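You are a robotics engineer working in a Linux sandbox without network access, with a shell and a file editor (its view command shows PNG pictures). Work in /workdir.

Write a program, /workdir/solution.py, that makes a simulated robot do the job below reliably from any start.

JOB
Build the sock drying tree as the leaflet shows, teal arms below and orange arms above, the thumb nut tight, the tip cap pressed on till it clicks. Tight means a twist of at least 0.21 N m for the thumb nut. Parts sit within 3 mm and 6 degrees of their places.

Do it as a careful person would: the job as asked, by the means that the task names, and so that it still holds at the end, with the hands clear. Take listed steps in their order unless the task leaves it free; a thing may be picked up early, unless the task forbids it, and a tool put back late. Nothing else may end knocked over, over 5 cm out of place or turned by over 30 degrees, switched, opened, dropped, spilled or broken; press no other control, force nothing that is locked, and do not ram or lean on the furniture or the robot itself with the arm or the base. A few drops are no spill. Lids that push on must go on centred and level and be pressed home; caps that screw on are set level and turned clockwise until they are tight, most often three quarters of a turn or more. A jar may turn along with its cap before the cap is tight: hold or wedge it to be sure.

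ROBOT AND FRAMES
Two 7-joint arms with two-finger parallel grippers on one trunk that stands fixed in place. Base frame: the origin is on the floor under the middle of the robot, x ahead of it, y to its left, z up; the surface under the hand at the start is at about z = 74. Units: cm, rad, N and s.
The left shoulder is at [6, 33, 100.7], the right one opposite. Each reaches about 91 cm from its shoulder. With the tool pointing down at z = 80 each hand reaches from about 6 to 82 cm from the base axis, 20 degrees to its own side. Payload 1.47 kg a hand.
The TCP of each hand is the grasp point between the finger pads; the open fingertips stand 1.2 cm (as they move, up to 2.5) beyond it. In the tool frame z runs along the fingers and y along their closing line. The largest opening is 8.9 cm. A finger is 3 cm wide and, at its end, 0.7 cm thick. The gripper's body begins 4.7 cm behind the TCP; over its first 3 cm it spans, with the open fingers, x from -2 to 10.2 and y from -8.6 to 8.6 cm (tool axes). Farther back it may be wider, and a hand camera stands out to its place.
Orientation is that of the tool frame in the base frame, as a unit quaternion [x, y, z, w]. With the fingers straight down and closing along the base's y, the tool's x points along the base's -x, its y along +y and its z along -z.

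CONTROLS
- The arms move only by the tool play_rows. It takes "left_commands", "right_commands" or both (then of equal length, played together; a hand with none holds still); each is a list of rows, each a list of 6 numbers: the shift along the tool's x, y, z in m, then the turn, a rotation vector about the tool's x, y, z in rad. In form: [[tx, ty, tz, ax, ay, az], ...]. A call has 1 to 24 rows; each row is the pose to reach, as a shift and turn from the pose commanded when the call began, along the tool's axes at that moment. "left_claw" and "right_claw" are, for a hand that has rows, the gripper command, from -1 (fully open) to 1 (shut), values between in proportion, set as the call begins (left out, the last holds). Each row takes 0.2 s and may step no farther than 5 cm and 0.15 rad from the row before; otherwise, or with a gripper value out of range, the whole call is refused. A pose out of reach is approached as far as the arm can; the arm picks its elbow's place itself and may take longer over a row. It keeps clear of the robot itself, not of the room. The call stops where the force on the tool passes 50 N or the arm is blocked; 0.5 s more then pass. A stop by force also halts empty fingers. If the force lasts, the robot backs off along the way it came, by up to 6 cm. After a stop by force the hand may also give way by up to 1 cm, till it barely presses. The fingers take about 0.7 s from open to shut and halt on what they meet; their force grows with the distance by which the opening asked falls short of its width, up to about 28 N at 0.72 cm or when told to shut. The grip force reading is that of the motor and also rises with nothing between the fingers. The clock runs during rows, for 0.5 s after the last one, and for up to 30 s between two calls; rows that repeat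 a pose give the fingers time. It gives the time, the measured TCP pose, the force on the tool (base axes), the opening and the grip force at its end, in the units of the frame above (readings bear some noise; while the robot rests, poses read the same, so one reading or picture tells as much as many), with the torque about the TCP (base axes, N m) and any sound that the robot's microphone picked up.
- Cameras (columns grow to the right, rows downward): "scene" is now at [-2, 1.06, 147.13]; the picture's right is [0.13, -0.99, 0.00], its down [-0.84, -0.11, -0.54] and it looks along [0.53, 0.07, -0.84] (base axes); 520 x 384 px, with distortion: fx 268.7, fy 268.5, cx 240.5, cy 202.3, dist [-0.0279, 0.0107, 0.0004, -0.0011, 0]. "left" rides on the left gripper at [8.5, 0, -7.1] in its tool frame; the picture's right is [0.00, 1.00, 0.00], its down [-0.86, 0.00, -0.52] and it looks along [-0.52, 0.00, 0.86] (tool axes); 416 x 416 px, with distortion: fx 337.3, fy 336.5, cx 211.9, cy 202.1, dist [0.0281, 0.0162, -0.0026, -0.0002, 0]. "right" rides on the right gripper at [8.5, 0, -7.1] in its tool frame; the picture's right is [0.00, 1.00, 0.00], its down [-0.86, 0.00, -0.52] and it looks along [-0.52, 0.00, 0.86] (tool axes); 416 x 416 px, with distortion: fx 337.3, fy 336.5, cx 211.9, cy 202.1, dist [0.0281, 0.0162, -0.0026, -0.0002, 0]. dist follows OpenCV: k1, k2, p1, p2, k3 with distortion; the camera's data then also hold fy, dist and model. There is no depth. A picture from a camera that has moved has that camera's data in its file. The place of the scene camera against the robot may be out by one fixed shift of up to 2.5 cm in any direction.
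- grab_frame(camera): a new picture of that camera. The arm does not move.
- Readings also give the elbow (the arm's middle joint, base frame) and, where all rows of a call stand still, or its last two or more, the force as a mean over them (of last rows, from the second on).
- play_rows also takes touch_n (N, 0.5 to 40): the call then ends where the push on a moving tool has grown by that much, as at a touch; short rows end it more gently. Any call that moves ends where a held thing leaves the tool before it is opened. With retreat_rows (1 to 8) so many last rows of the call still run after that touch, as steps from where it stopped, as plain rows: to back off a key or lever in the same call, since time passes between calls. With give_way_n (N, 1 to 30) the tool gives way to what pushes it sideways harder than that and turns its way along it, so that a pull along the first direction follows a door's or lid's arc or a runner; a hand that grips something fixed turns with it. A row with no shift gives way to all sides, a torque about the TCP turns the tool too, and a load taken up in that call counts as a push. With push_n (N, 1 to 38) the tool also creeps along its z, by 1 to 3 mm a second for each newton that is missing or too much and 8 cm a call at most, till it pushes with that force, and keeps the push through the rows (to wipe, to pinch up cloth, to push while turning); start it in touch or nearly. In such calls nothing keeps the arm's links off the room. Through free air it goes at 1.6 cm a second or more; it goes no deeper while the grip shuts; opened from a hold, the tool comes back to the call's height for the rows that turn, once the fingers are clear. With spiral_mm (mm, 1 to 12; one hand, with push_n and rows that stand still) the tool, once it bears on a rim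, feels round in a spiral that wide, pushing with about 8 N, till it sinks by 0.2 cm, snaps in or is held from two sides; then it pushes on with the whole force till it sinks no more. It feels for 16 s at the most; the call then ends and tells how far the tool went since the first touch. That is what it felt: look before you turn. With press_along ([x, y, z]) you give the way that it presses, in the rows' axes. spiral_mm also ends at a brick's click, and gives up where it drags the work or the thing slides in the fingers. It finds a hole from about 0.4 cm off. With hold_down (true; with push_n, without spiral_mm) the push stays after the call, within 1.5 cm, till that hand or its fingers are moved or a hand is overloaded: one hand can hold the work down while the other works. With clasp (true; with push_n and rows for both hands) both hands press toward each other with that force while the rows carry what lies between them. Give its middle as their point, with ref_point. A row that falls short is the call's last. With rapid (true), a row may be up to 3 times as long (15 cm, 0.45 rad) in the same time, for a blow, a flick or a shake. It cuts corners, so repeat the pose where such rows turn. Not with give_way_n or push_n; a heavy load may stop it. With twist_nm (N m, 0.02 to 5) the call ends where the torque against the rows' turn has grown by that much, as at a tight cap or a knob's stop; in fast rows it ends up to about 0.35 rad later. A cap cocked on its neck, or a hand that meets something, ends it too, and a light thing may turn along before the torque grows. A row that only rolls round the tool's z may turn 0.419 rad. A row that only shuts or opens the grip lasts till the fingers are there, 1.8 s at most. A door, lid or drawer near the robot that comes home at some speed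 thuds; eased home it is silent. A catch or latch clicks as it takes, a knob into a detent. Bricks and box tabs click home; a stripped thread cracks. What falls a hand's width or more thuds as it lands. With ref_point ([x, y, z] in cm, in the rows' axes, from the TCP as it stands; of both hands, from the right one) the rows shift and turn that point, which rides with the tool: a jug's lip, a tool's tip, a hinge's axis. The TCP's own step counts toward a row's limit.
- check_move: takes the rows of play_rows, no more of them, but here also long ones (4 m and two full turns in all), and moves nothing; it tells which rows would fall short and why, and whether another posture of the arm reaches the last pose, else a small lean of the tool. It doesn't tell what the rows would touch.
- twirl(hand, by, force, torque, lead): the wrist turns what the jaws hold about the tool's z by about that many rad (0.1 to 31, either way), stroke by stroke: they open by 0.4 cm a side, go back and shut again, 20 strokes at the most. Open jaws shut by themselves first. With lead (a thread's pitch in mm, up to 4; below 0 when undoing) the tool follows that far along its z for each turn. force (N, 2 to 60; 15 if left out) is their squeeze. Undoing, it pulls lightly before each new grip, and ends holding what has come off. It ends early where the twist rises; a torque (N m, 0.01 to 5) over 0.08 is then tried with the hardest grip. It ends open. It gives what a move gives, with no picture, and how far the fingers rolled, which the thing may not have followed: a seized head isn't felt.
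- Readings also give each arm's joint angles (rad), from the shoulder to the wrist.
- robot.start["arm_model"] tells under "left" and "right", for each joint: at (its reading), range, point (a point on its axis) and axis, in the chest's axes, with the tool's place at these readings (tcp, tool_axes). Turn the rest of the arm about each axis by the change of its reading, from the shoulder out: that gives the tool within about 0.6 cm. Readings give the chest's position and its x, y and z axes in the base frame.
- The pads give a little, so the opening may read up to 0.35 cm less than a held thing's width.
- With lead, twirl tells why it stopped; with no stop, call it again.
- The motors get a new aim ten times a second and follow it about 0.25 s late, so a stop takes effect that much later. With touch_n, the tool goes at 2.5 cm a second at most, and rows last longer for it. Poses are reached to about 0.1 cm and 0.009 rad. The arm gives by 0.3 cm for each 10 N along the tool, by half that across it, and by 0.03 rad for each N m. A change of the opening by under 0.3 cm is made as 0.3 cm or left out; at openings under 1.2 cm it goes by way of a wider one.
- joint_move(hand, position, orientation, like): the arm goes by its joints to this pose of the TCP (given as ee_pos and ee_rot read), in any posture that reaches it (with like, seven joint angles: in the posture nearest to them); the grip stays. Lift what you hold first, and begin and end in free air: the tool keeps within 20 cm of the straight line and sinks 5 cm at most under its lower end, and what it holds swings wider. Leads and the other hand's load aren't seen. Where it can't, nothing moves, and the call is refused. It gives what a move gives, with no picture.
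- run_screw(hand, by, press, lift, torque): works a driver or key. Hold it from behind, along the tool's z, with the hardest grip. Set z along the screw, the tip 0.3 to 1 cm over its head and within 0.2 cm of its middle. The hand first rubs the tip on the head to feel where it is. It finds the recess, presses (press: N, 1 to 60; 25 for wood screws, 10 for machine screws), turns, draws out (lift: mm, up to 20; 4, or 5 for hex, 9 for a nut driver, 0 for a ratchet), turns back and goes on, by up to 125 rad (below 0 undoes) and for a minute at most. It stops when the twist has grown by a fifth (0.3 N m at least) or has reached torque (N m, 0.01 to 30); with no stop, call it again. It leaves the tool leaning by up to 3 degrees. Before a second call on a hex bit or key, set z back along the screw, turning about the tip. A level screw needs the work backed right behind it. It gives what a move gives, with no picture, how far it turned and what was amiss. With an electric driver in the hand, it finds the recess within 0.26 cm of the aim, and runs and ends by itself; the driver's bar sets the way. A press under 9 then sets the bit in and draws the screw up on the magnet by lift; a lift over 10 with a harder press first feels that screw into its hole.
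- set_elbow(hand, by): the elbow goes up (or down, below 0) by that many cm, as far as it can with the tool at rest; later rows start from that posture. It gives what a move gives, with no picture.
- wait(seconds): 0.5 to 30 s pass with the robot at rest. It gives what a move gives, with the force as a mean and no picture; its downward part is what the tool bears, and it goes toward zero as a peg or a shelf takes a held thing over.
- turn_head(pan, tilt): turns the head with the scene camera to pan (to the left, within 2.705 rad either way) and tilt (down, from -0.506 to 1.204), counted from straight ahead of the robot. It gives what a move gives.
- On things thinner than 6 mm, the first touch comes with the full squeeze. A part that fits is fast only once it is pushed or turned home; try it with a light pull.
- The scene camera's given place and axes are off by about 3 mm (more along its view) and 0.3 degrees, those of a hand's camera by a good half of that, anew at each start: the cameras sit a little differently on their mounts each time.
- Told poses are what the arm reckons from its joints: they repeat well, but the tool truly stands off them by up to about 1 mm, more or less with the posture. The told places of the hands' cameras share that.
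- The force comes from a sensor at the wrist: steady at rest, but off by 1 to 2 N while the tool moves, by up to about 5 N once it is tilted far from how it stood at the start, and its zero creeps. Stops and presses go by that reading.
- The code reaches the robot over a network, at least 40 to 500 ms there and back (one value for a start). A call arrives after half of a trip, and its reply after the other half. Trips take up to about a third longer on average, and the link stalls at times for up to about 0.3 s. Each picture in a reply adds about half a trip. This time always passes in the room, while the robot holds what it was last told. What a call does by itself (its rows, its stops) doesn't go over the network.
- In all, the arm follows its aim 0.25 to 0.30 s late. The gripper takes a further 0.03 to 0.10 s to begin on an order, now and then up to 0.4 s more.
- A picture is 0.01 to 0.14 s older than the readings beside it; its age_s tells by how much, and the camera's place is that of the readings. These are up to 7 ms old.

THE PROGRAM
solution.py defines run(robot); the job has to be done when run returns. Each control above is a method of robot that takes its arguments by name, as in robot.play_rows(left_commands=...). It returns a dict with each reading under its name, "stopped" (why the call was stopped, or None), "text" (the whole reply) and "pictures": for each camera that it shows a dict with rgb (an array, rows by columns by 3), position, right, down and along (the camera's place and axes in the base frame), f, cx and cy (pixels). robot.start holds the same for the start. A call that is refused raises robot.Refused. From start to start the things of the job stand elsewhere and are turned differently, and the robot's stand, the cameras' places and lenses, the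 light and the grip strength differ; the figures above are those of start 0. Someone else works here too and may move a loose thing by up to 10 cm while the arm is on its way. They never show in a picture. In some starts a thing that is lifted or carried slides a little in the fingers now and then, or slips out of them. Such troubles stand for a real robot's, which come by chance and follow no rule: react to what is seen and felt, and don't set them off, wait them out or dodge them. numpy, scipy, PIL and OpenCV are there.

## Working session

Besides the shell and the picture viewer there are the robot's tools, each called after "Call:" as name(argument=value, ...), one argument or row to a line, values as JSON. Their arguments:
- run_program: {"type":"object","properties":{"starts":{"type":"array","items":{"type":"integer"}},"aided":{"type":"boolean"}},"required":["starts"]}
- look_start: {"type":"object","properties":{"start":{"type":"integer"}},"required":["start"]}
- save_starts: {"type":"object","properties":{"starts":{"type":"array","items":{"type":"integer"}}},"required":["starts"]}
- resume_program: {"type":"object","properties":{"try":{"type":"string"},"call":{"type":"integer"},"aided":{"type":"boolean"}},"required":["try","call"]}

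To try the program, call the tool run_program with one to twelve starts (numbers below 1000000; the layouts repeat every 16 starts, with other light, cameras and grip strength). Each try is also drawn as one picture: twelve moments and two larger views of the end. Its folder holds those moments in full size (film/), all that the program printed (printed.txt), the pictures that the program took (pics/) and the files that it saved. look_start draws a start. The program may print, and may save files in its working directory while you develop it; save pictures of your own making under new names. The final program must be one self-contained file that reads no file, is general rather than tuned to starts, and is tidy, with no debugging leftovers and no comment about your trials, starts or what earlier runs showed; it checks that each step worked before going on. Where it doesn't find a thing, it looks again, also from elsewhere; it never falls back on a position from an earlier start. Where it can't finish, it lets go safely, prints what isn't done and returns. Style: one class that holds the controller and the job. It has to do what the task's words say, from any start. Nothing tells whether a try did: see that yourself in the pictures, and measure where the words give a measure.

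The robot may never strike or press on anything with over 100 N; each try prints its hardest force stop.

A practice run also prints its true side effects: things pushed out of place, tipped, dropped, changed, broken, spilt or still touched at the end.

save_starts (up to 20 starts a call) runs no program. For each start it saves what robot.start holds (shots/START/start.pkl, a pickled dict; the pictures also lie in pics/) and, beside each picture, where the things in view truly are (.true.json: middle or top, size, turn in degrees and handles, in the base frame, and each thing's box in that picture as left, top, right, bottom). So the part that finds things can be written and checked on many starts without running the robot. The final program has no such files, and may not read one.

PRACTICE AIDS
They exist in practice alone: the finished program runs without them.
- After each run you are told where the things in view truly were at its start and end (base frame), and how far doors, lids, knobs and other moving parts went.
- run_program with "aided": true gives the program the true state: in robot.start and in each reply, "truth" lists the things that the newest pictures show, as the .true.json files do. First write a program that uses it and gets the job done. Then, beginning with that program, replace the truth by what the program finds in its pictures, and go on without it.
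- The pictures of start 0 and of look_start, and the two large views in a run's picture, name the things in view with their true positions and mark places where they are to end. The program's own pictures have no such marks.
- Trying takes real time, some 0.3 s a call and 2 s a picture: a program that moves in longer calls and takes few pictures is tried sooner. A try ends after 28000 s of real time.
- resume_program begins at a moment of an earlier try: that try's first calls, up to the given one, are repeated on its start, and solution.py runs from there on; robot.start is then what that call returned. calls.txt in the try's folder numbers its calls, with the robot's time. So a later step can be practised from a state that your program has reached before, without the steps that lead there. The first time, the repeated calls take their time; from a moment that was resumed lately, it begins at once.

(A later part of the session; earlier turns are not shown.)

View /workdir/v/sc0.png

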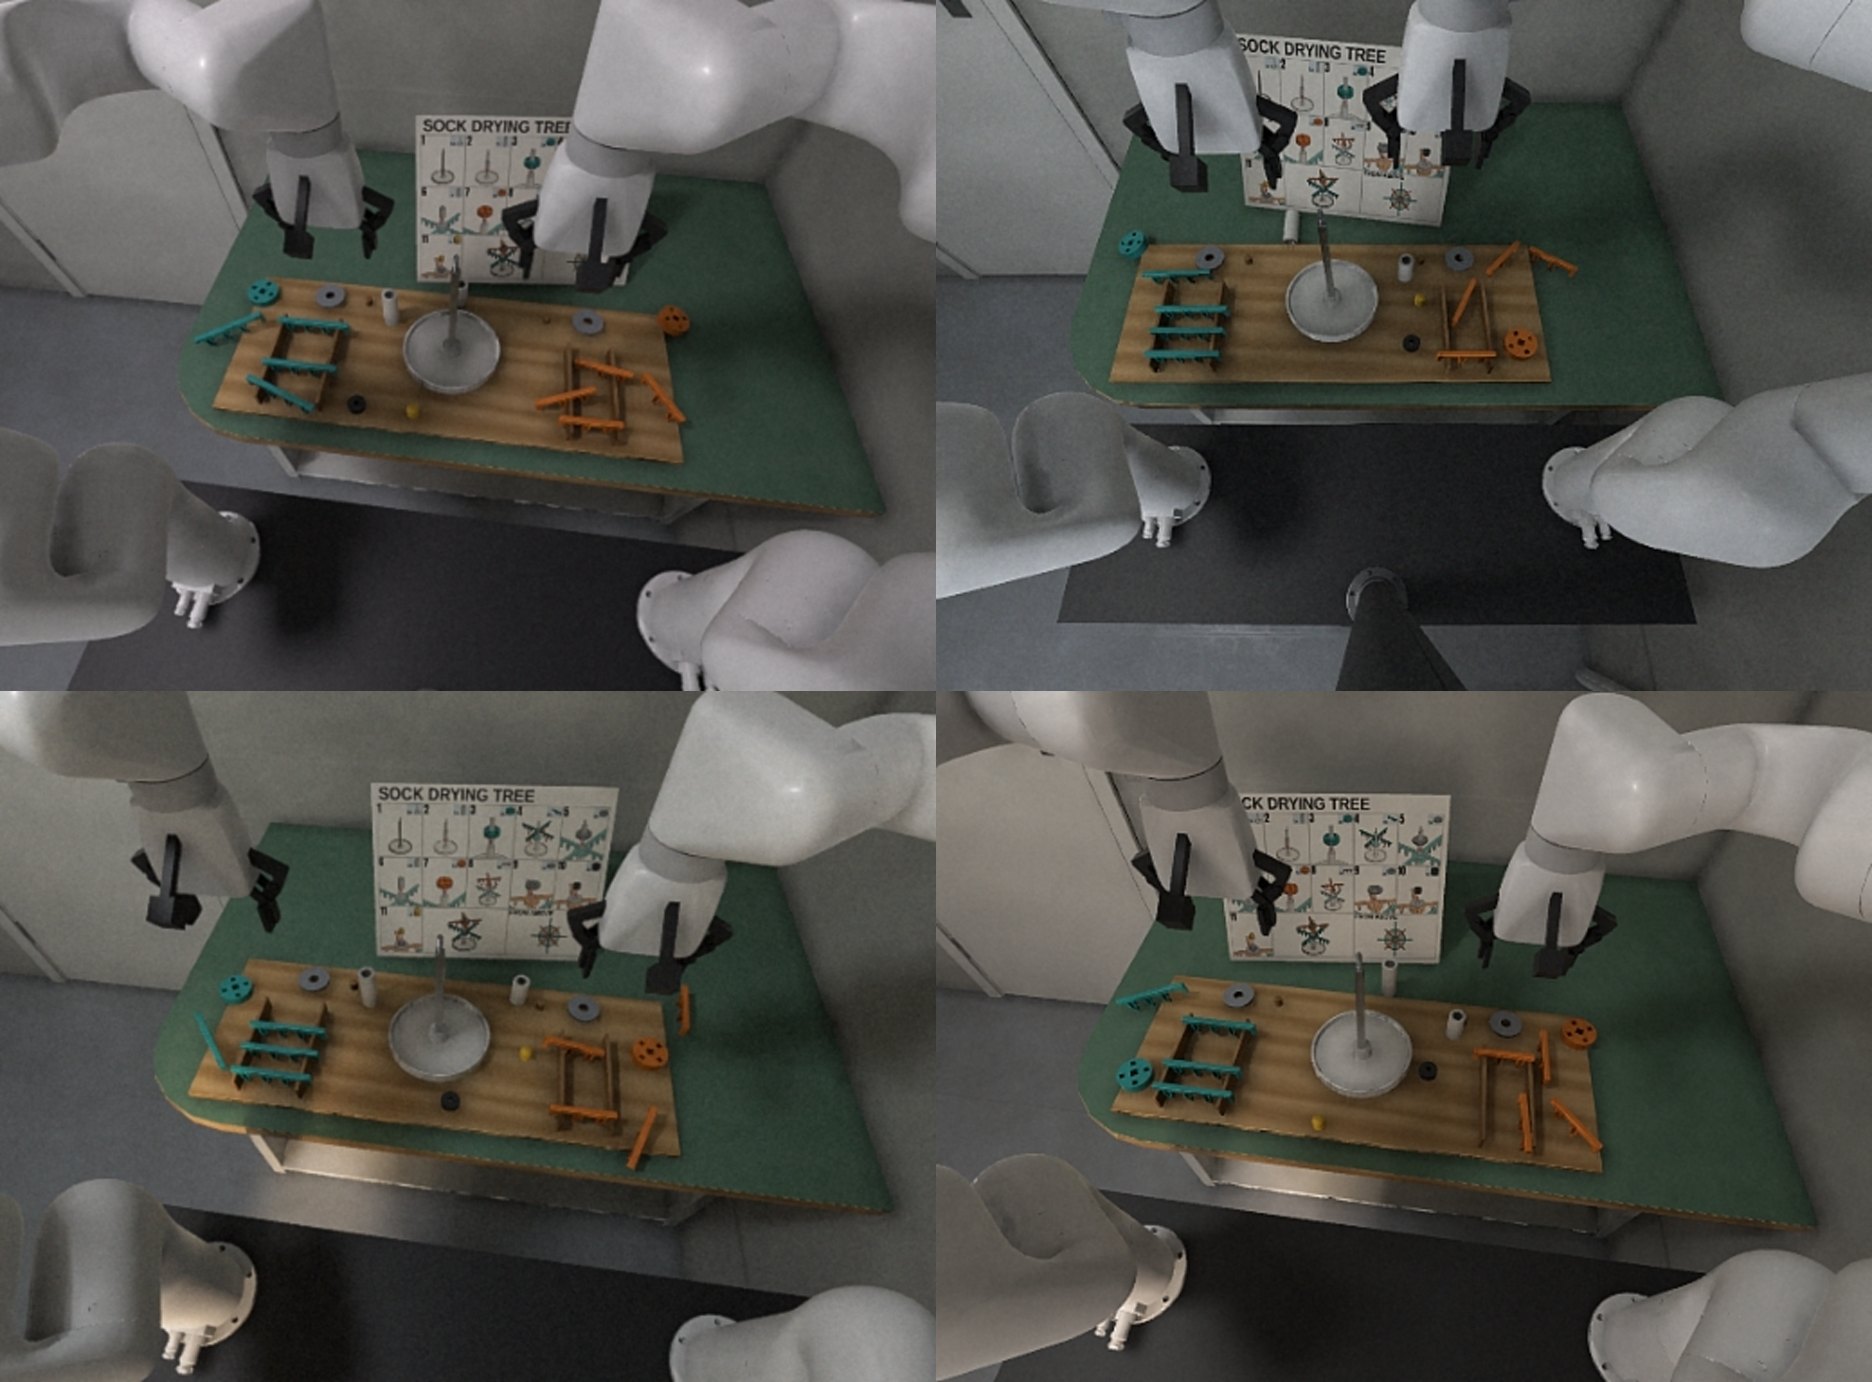

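View /workdir/v/sc1.png

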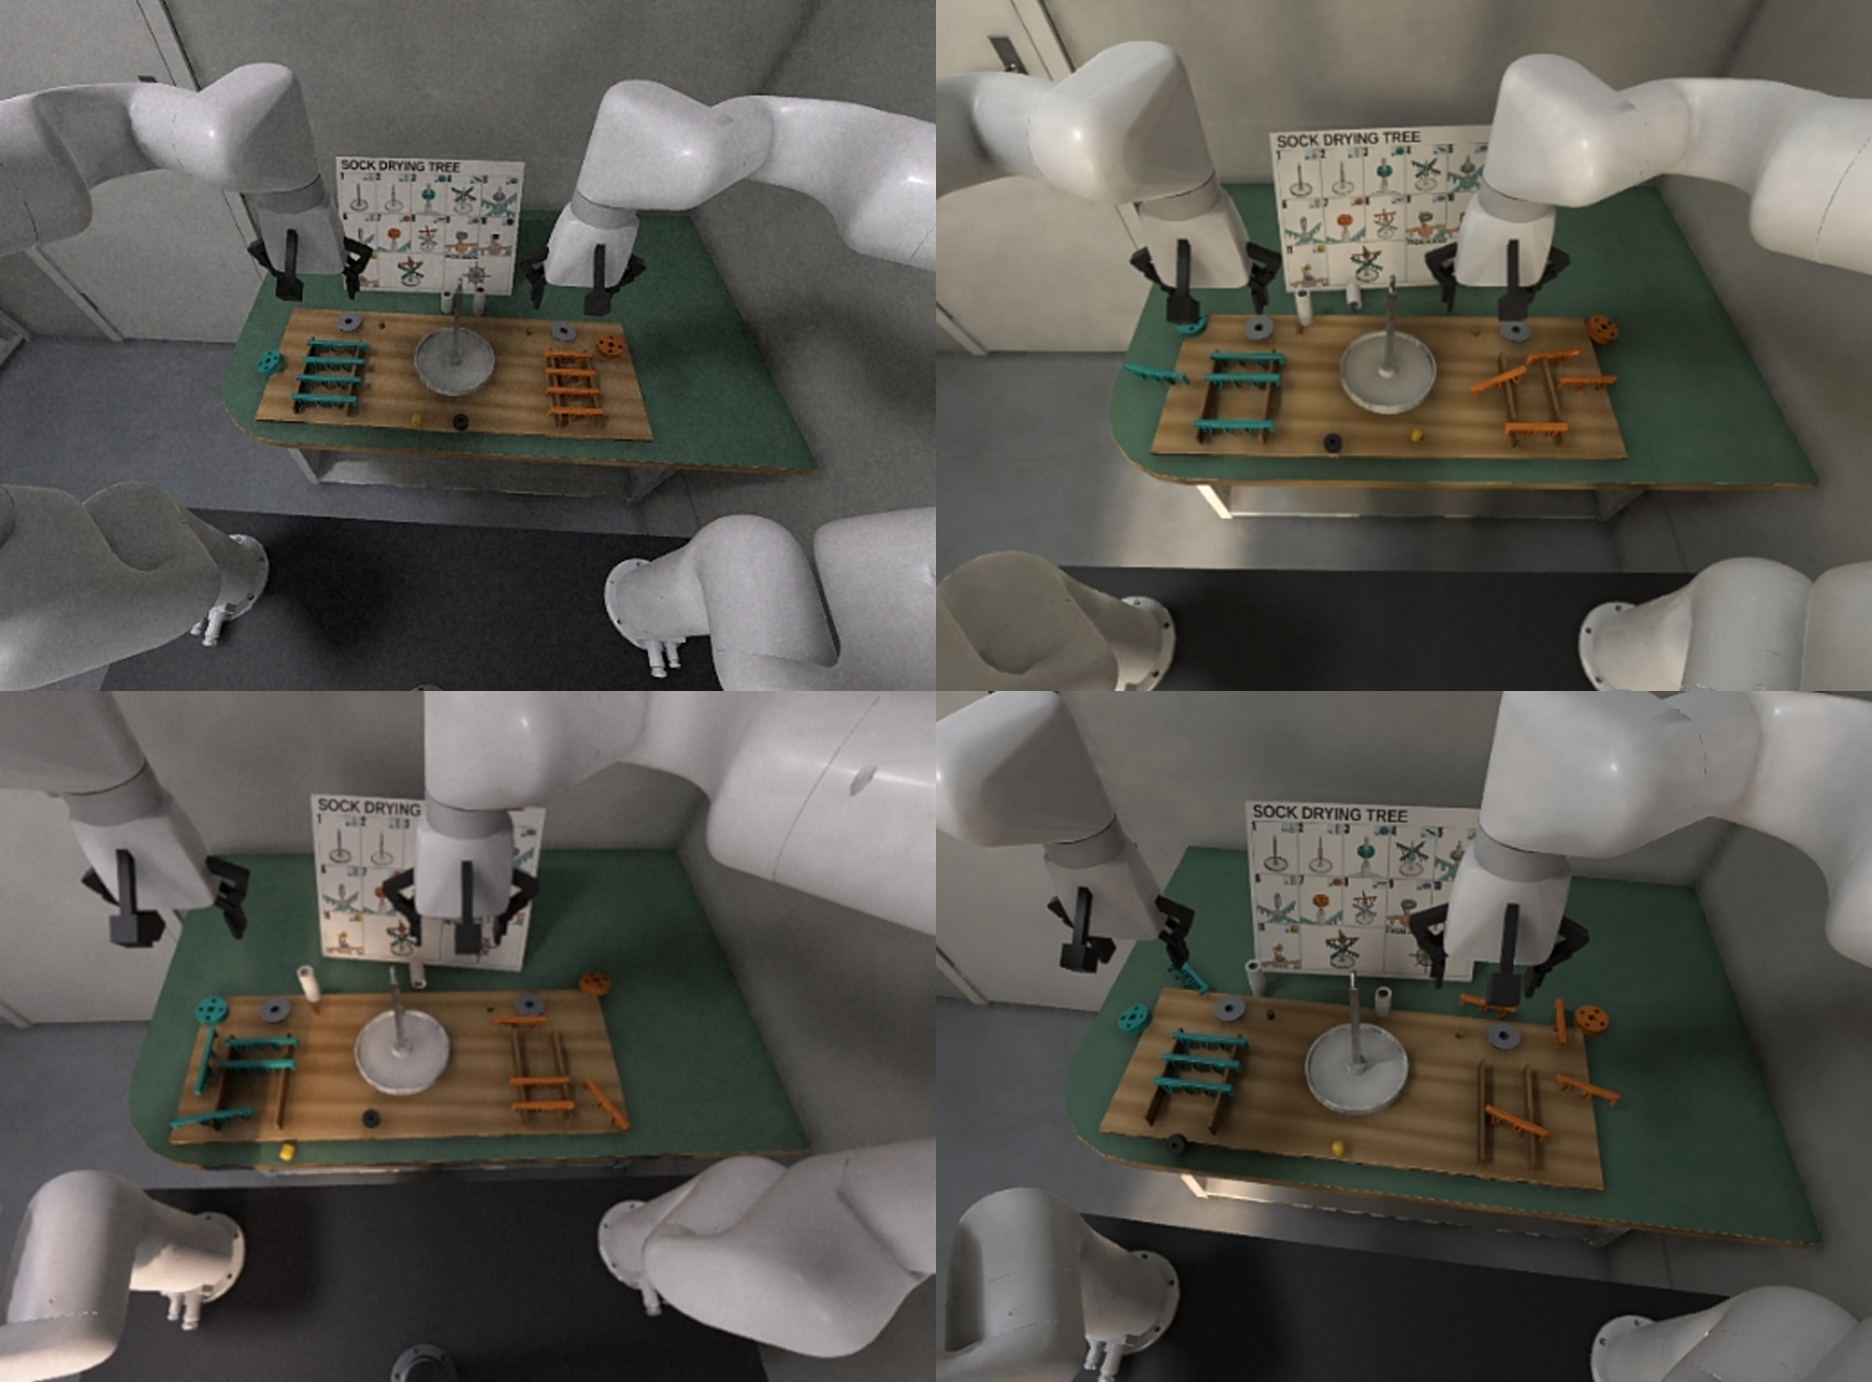

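View /workdir/v/sc2.png

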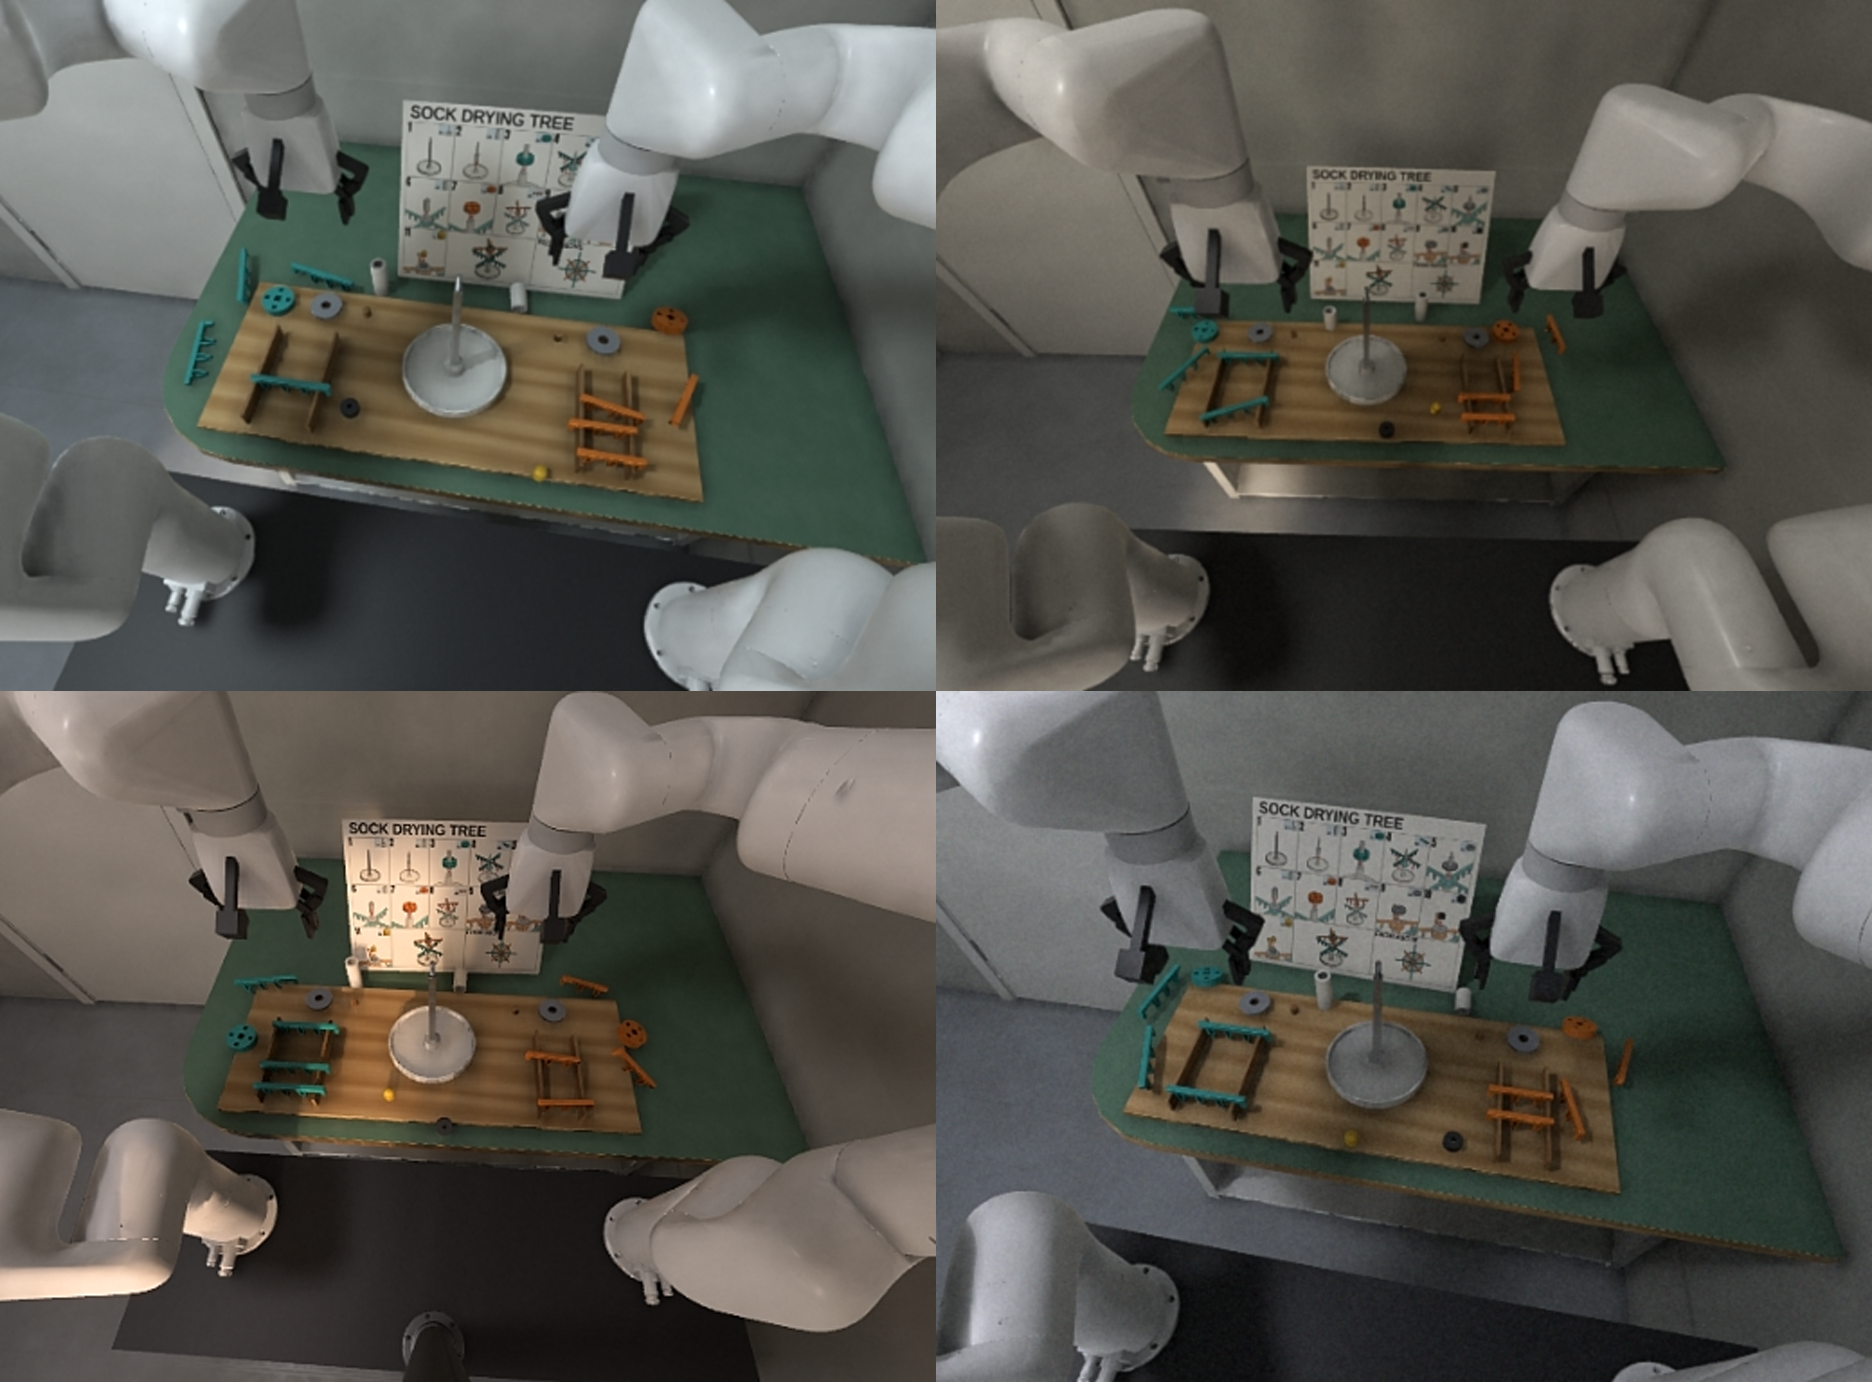

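View /workdir/v/sc3.png

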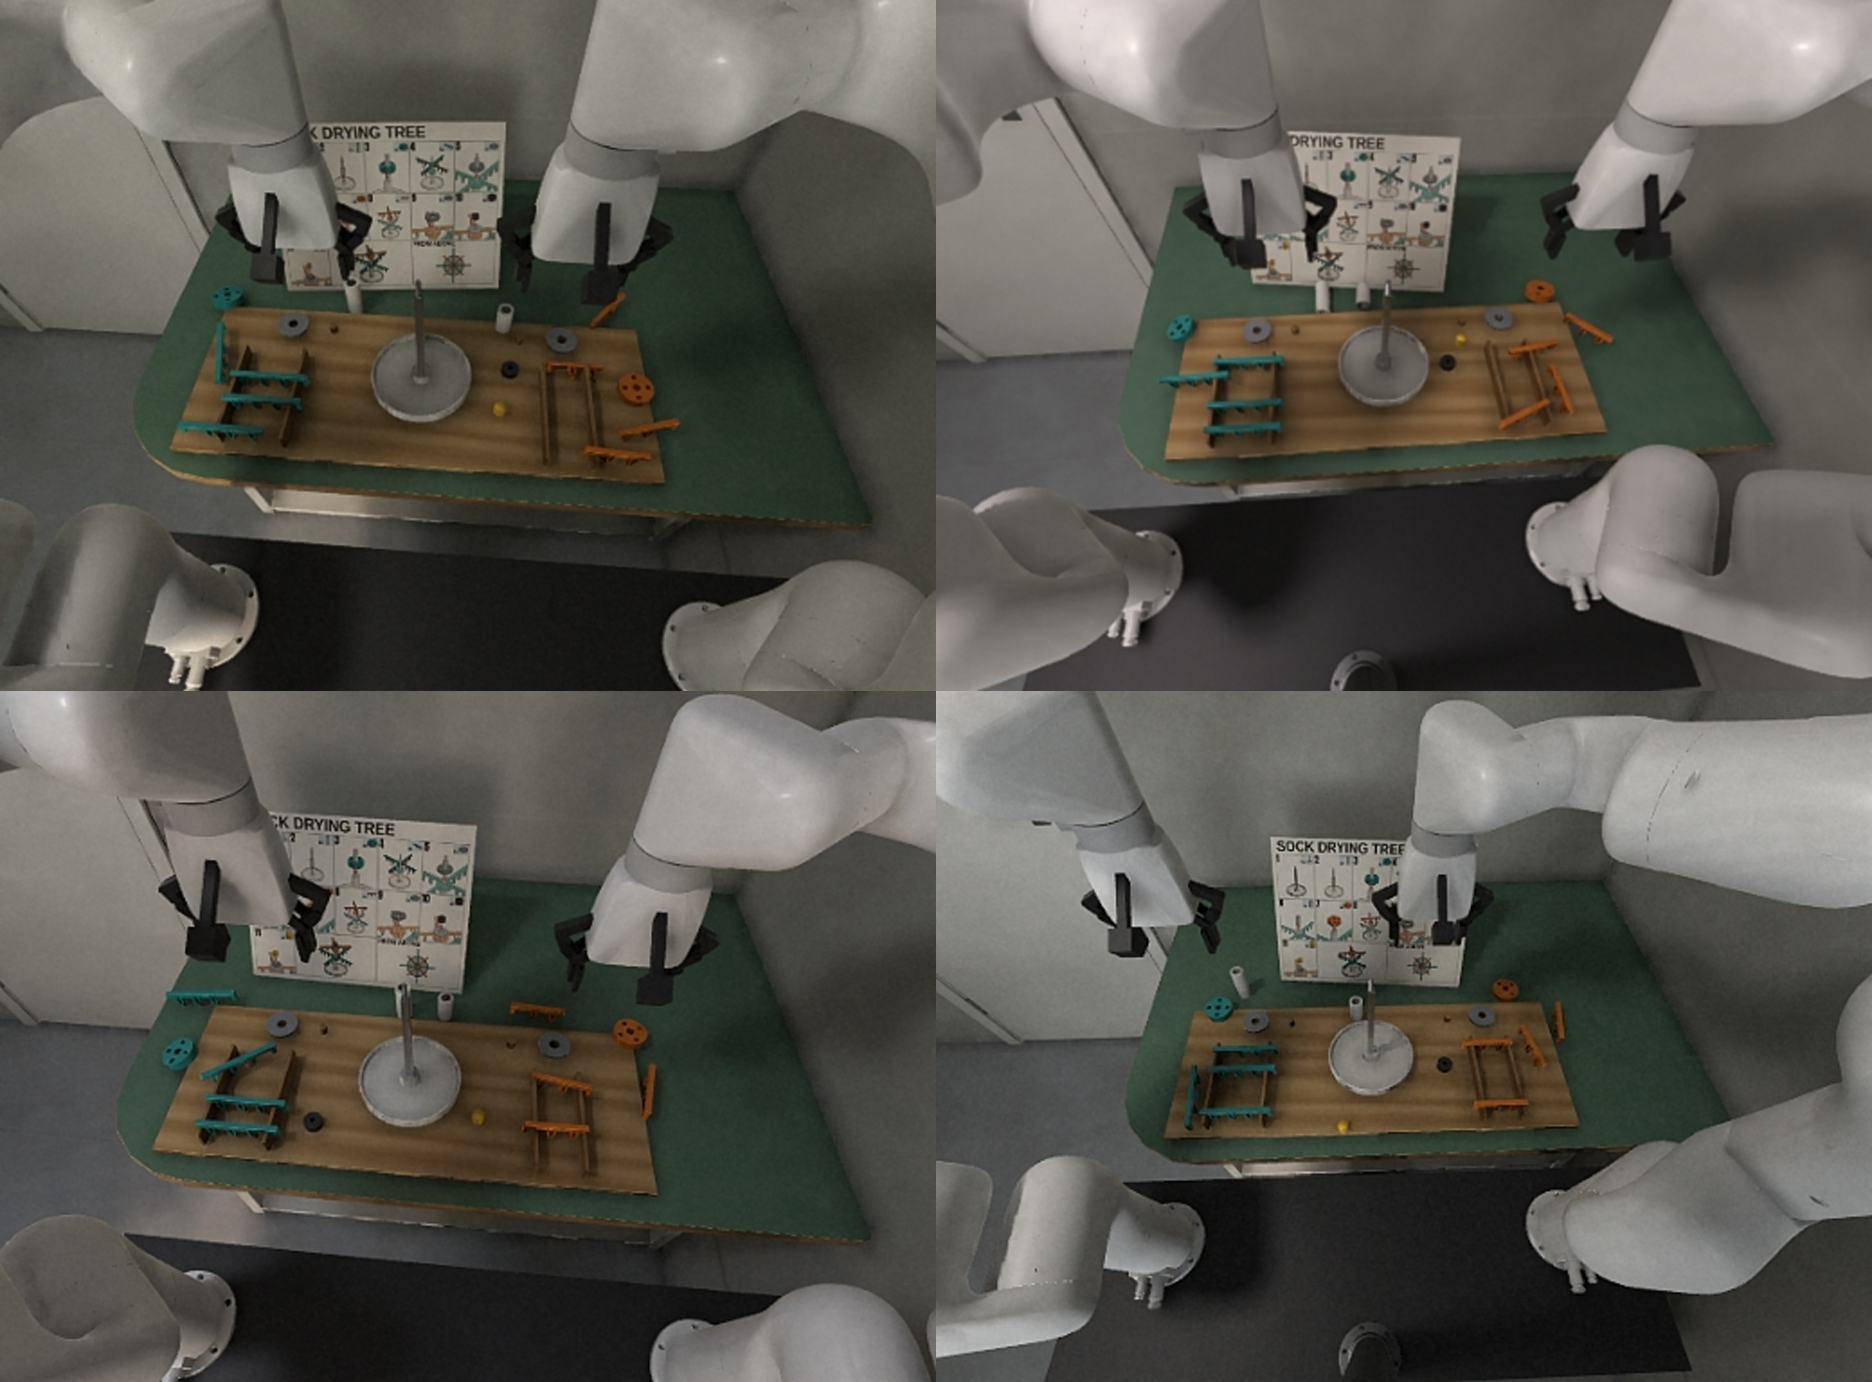

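Call:
look_start(
  start=4,
)

```text
t: 0.0
left_ee_pos: [42.05, 19.33, 103.95]
left_ee_rot: [0.0, 1.0, 0.0, 0.0]
left_contact_force: [0.0, 0.0, 0.0]
left_wrist_torque: [0.0, 0.0, 0.0]
left_finger_gap: 8.89
left_finger_force: 0.1
left_joint angles: [0.677, -0.33, -0.271, 2.152, -0.089, 1.307, -2.697]
left_elbow: [3.2, 37.01, 130.11]
right_ee_pos: [42.62, -18.2, 103.19]
right_ee_rot: [0.001, 1.0, 0.0, 0.0]
right_contact_force: [0.0, 0.0, 0.0]
right_wrist_torque: [0.0, 0.0, 0.0]
right_finger_gap: 8.89
right_finger_force: 0.1
right_joint angles: [1.424, -0.473, -0.859, 2.131, -0.361, 1.349, -2.433]
right_elbow: [8.41, -43.78, 128.29]
chest position: [0.01, 0.01, 100.71]
chest axes: [[1.0, 0.0004, 0.0], [-0.0004, 1.0, 0.0], [0.0, 0.0, 1.0]]
head pan, tilt: [0.058, 0.948]
pictures: runs/002_start4/pics/000_scene.png, runs/002_start4/pics/000_right.png, runs/002_start4/pics/000_left.png
```

```bash
cd /workdir
cat > geo.py <<'E'
import numpy as np, cv2, pickle, json
def ray(p,u,v):
    K=np.array([[p['f'],0,p['cx']],[0,p['fy'],p['cy']],[0,0,1.]])
    n=cv2.undistortPoints(np.array([[[u,v]]],float),K,np.array(p['dist'],float))[0,0]
    d=n[0]*np.array(p['right'])+n[1]*np.array(p['down'])+np.array(p['along'])
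    return d/np.linalg.norm(d)
def hit(p,u,v,z):
    d=ray(p,u,v);o=np.array(p['position']);return o+d*(z-o[2])/d[2]
E
python3 -c "
from geo import *
p=pickle.load(open('shots/4/start.pkl','rb'))['pictures']['scene']
for u,v,z in [(343,290,74),(516,295,74),(454,362,77),(337,157,100),(524,162,100),(290,310,75.2),(622,324,75.2),(256,418,75.2),(652,438,75.2),(460,280,98),(349,321,76.6),(563,330,76.6)]: print(hit(p,u/1.8,v/1.8,z))
"
```

```text
[73.04722065 27.56162492 74.        ]
[ 73.79774218 -16.04013064  74.        ]
[49.94351385 -1.01572856 77.        ]
[ 88.80374166  27.29937571 100.        ]
[ 89.11642462 -14.60722456 100.        ]
[64.41261759 38.57018321 75.2       ]
[ 64.54350165 -40.0933297   75.2       ]
[35.26194646 37.76140778 75.2       ]
[ 35.32140731 -39.79496829  75.2       ]
[52.35566764 -1.12737792 98.        ]
[60.49323128 23.35462726 76.6       ]
[ 60.6208048  -25.43699198  76.6       ]
```

```bash
cd /workdir && cat > lib0.py <<'E'
import numpy as np, pickle, math
from scipy.spatial.transform import Rotation as Rot, Slerp
DOWN=np.diag([-1.,1,-1])
def Rz(a): return Rot.from_euler('z',a,degrees=True).as_matrix()
def Ry(a): return Rot.from_euler('y',a,degrees=True).as_matrix()
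def Rx(a): return Rot.from_euler('x',a,degrees=True).as_matrix()
CAMP=np.array([8.5,0,-7.0]); CAMA=np.array([-0.518,0,0.855])
class B:
    def __init__(s,robot):
        s.r=robot; s.last=robot.start; s.n=0
        s.P={h:np.array(s.last[h+'_ee_pos'],float) for h in('left','right')}
        s.R={h:Rot.from_quat(s.last[h+'_ee_rot']).as_matrix() for h in('left','right')}
    def sync(s,h):
        s.P[h]=np.array(s.last[h+'_ee_pos'],float); s.R[h]=Rot.from_quat(s.last[h+'_ee_rot']).as_matrix()
    def go(s,h,p,R=None,step=4.,claw=None,hold=0,**kw):
        p=np.array(p,float); R=s.R[h] if R is None else R
        while True:
            P0,R0=s.P[h],s.R[h]
            d=R0.T@(p-P0); rv=Rot.from_matrix(R0.T@R).as_rotvec()
            n=max(1,math.ceil(max(np.linalg.norm(d)/step,np.linalg.norm(rv)/0.14)))
            m=min(n,24-hold)
            rows=[list(d*i/n/100)+list(rv*i/n) for i in range(1,m+1)]
            rows+= [rows[-1]]*hold
            a={h+'_commands':rows}
            if claw is not None: a[h+'_claw']=claw
            s.last=s.r.play_rows(**a,**kw)
            s.P[h]=P0+R0@d*m/n; s.R[h]=R0@Rot.from_rotvec(rv*m/n).as_matrix()
            e=np.linalg.norm(s.P[h]-s.last[h+'_ee_pos'])
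            if s.last['stopped'] or e>1:
                print('STOP',s.last['stopped'],e); s.sync(h); return s.last
            if m==n: return s.last
    def look(s,h,target,dist,R,name):
        c=np.array(target,float)-R@CAMA*dist
        s.go(h,c-R@CAMP,R)
        return s.snap(h,name)
    def snap(s,h,name):
        r=s.r.grab_frame(camera=h)
        p=dict(r['pictures'][h]); p['truth']=r.get('truth')
        if h!='scene': p['ee_pos']=r.get(h+'_ee_pos'); p['ee_rot']=r.get(h+'_ee_rot')
        pickle.dump(p,open(f'{s.n:03d}_{name}.pkl','wb')); s.n+=1
        return r
E
cat lib0.py > solution.py; cat >> solution.py <<'E'
def run(robot):
    b=B(robot)
    print(robot.start.get('truth'))
    r=b.go('right',[42,-35,108])
    print(r.keys()); print(r['text'])
    b.go('left',[45,19,112],Ry(-20)@DOWN)
    R=Ry(-20)@DOWN
    r=b.look('left',[82,6,87],42,R,'all')
    print(r.keys()); print(r['text'])
    for z,x in((93,87),(86,82),(79,77)):
        for y in (20,6,-8):
            b.look('left',[x,y,z],22,R,f'leaf')
    b.go('left',[50,19,115],DOWN)
    R=Ry(-50)@DOWN
    b.go('left',[35,10,110],R)
    b.look('left',[49,-1.7,88],40,R,'pole')
E
```

```text
(no output)
```

Call:
run_program(
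  starts=[4],
  aided=true,
)

```text
start 4: the program ran to its end; ended at 44 s after 26 calls; force stops 0; side effects: none; picture: runs/003_start4/film.png
truly, at the start (base frame, cm): long spacer middle [66.2, -7.1, 77.7], turned -31.0 degrees; teal hub middle [47.1, 37.5, 75.9], turned -82.0 degrees; teal clip arm middle [37.3, 23.3, 77.5], turned 90.0 degrees; teal clip arm middle [41.8, 23.3, 77.5], turned 90.0 degrees; teal clip arm middle [46.3, 23.3, 77.5], turned 90.0 degrees; teal clip arm middle [50.8, 23.3, 77.5], turned 90.0 degrees; lock disc middle [59.3, 22.7, 76.3], turned -90.0 degrees; short spacer middle [66.9, 0.4, 76.5], turned -127.0 degrees; orange hub middle [55.8, -36.2, 76.0], turned -149.0 degrees; orange clip arm middle [37.3, -25.3, 77.5], turned -90.0 degrees; orange clip arm middle [41.8, -25.3, 77.5], turned -90.0 degrees; orange clip arm middle [46.3, -25.3, 77.5], turned -90.0 degrees; orange clip arm middle [50.8, -25.3, 77.5], turned -90.0 degrees; lock disc middle [59.3, -26.3, 76.3], turned -90.0 degrees; thumb nut middle [35.2, -3.5, 75.9], turned -6.0 degrees; yellow tip cap middle [35.0, 5.0, 76.2], turned 171.0 degrees
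truly, at the end (base frame, cm): long spacer middle [66.2, -7.1, 77.7], turned -31.0 degrees; teal hub middle [47.1, 37.5, 75.9], turned -82.0 degrees; teal clip arm middle [37.3, 23.3, 77.5], turned 90.0 degrees; teal clip arm middle [41.8, 23.3, 77.5], turned 90.0 degrees; teal clip arm middle [46.3, 23.3, 77.5], turned 90.0 degrees; teal clip arm middle [50.8, 23.3, 77.5], turned 90.0 degrees; lock disc middle [59.3, 22.7, 76.3], turned -90.0 degrees; short spacer middle [66.9, 0.4, 76.5], turned -127.0 degrees; orange hub middle [55.8, -36.2, 76.0], turned -149.0 degrees; orange clip arm middle [37.3, -25.3, 77.5], turned -90.0 degrees; orange clip arm middle [41.8, -25.3, 77.5], turned -90.0 degrees; orange clip arm middle [46.3, -25.3, 77.5], turned -90.0 degrees; orange clip arm middle [50.8, -25.3, 77.5], turned -90.0 degrees; lock disc middle [59.3, -26.3, 76.3], turned -90.0 degrees; thumb nut middle [35.2, -3.5, 75.9], turned -6.0 degrees; yellow tip cap middle [35.0, 5.0, 76.2], turned 171.0 degrees
ge hub', 'centre': [55.8, -36.2, 76.0], 'size': [5.6, 5.6, 1.6], 'yaw': -149.0, 'tilt': 0, 'foot_top_z': [75.2, 76.8]}, {'name': 'orange clip arm', 'centre': [37.3, -25.3, 77.5], 'size': [9.9, 1.0, 3.5], 'yaw': -90.0, 'tilt': 0, 'foot_top_z': [75.8, 79.3]}, {'name': 'orange clip arm', 'centre': [41.8, -25.3, 77.5], 'size': [9.9, 1.0, 3.5], 'yaw': -90.0, 'tilt': 0, 'foot_top_z': [75.8, 79.3]}, {'name': 'orange clip arm', 'centre': [46.3, -25.3, 77.5], 'size': [9.9, 1.0, 3.5], 'yaw': -90.0, 'tilt': 0, 'foot_top_z': [75.8, 79.3]}, {'name': 'orange clip arm', 'centre': [50.8, -25.3, 77.5], 'size': [9.9, 1.0, 3.5], 'yaw': -90.0, 'tilt': 0, 'foot_top_z': [75.8, 79.3]}, {'name': 'lock disc', 'centre': [59.3, -26.3, 76.3], 'size': [5.6, 5.6, 0.6], 'yaw': -90.0, 'tilt':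 0, 'foot_top_z': [76.0, 76.6]}, {'name': 'thumb nut', 'centre': [35.2, -3.5, 75.9], 'size': [3.0, 3.0, 1.4], 'yaw': -6.0, 'tilt': 0, 'foot_top_z': [75.2, 76.6]}, {'name': 'yellow tip cap', 'centre': [35.0, 5.0, 76.2], 'size': [2.0, 2.0, 2.1], 'yaw': 171.0, 'tilt': 0, 'foot_top_z': [75.2, 77.3]}]
dict_keys(['stopped', 'text', 't', 'left_ee_pos', 'left_ee_rot', 'left_contact_force', 'left_wrist_torque', 'left_finger_gap', 'left_finger_force', 'left_joint angles', 'left_elbow', 'right_ee_pos', 'right_ee_rot', 'right_contact_force', 'right_wrist_torque', 'right_finger_gap', 'right_finger_force', 'right_joint angles', 'right_elbow', "right joints allow a turn about the tool's z of", 'chest position', 'chest axes', 'head pan, tilt', 'truth', 'pictures'])
t: 1.8
left_ee_pos: [42.05, 19.34, 103.95]
left_ee_rot: [0.0, 1.0, 0.0, 0.0]
left_contact_force: [0.0, 0.2, 0.1]
left_wrist_torque: [-0.03, -0.01, 0.0]
left_finger_gap: 8.89
left_finger_force: 0.1
left_joint angles: [0.677, -0.33, -0.271, 2.154, -0.089, 1.307, -2.697]
left_elbow: [3.2, 37.01, 130.11]
right_ee_pos: [41.91, -35.04, 108.04]
right_ee_rot: [0.001, 1.0, 0.002, 0.0]
right_contact_force: [-0.1, 0.0, 0.2]
right_wrist_torque: [0.01, -0.01, -0.01]
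right_finger_gap: 8.89
right_finger_force: 0.0
right_joint angles: [1.189, -0.749, -0.845, 2.073, -0.532, 1.613, -2.665]
right_elbow: [3.2, -50.6, 124.5]
right joints allow a turn about the tool's z of: [6.283, -1.047]
chest position: [0.01, 0.02, 100.71]
chest axes: [[1.0, 0.0, 0.0], [0.0, 1.0, -0.0001], [0.0, 0.0001, 1.0]]
head pan, tilt: [0.058, 0.948]
dict_keys(['stopped', 'text', 'taken', 'truth', 'pictures'])
taken
STOP None 10.061272235437478
STOP None 23.530851150394557
STOP None 5.903127543326227
```

```bash
cd /workdir && ls runs/003_start4 runs/003_start4/pics runs/003_start4/film; cat runs/003_start4/calls.txt | cut -c1-200; cat > mont.py <<'E'
import sys,pickle,cv2,numpy as np
out=sys.argv[1]; sc=float(sys.argv[2]); nc=int(sys.argv[3]); ims=[]
for f in sys.argv[4:]:
    if f.endswith('.pkl'): im=pickle.load(open(f,'rb'))['rgb'][:,:,::-1]
    else: im=cv2.imread(f)
    if im.shape[0]==416: im=im[::-1,::-1]
    im=cv2.resize(np.ascontiguousarray(im),None,fx=sc,fy=sc,interpolation=cv2.INTER_CUBIC)
    im=(255*(im/255.)**0.75).astype(np.uint8)
    cv2.putText(im,f.split('/')[-1][:-4],(3,12),0,0.4,(0,255,255),1)
    ims.append(im)
H=max(i.shape[0] for i in ims);W=max(i.shape[1] for i in ims)
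ims=[np.pad(i,((0,H-i.shape[0]),(0,W-i.shape[1]),(0,0))) for i in ims]
while len(ims)%nc: ims.append(ims[0]*0)
cv2.imwrite(out,np.vstack([np.hstack(ims[i:i+nc]) for i in range(0,len(ims),nc)]))
E
python3 mont.py v/a.png 1.2 3 runs/003_start4/00[1-9]*.pkl
```

```text
runs/003_start4:
000_all.pkl
001_leaf.pkl
002_leaf.pkl
003_leaf.pkl
004_leaf.pkl
005_leaf.pkl
006_leaf.pkl
007_leaf.pkl
008_leaf.pkl
009_leaf.pkl
010_pole.pkl
calls.txt
film
film.png
pics
printed.txt
solution.py

runs/003_start4/film:
00_0s.png
01_6s.png
02_6s.png
03_12s.png
04_17s.png
05_23s.png
06_23s.png
07_30s.png
08_37s.png
09_43s.png
10_43s.png
11_44s.png

runs/003_start4/pics:
000_left.json
000_left.png
000_right.json
000_right.png
000_scene.json
000_scene.png
005_left.json
005_left.png
007_left.json
007_left.png
010_left.json
010_left.png
012_left.json
012_left.png
015_left.json
015_left.png
017_left.json
017_left.png
020_left.json
020_left.png
022_left.json
022_left.png
025_left.json
025_left.png
027_left.json
027_left.png
033_left.json
033_left.png
1 1.8 s play_rows
2 3.3 s play_rows
3 6.1 s play_rows
4 6.5 s grab_frame
5 9.1 s play_rows
6 9.6 s grab_frame
7 12.0 s play_rows
8 12.5 s grab_frame
9 13.9 s play_rows
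10 14.3 s grab_frame
11 17.1 s play_rows
12 17.5 s grab_frame
13 20.3 s play_rows
14 20.8 s grab_frame
15 22.7 s play_rows
16 23.1 s grab_frame
17 26.6 s play_rows
18 27.1 s grab_frame
19 29.9 s play_rows
20 30.3 s grab_frame
21 32.3 s play_rows
22 32.8 s grab_frame
23 37.0 s play_rows
24 40.1 s play_rows
25 43.1 s play_rows
26 43.6 s grab_frame
```

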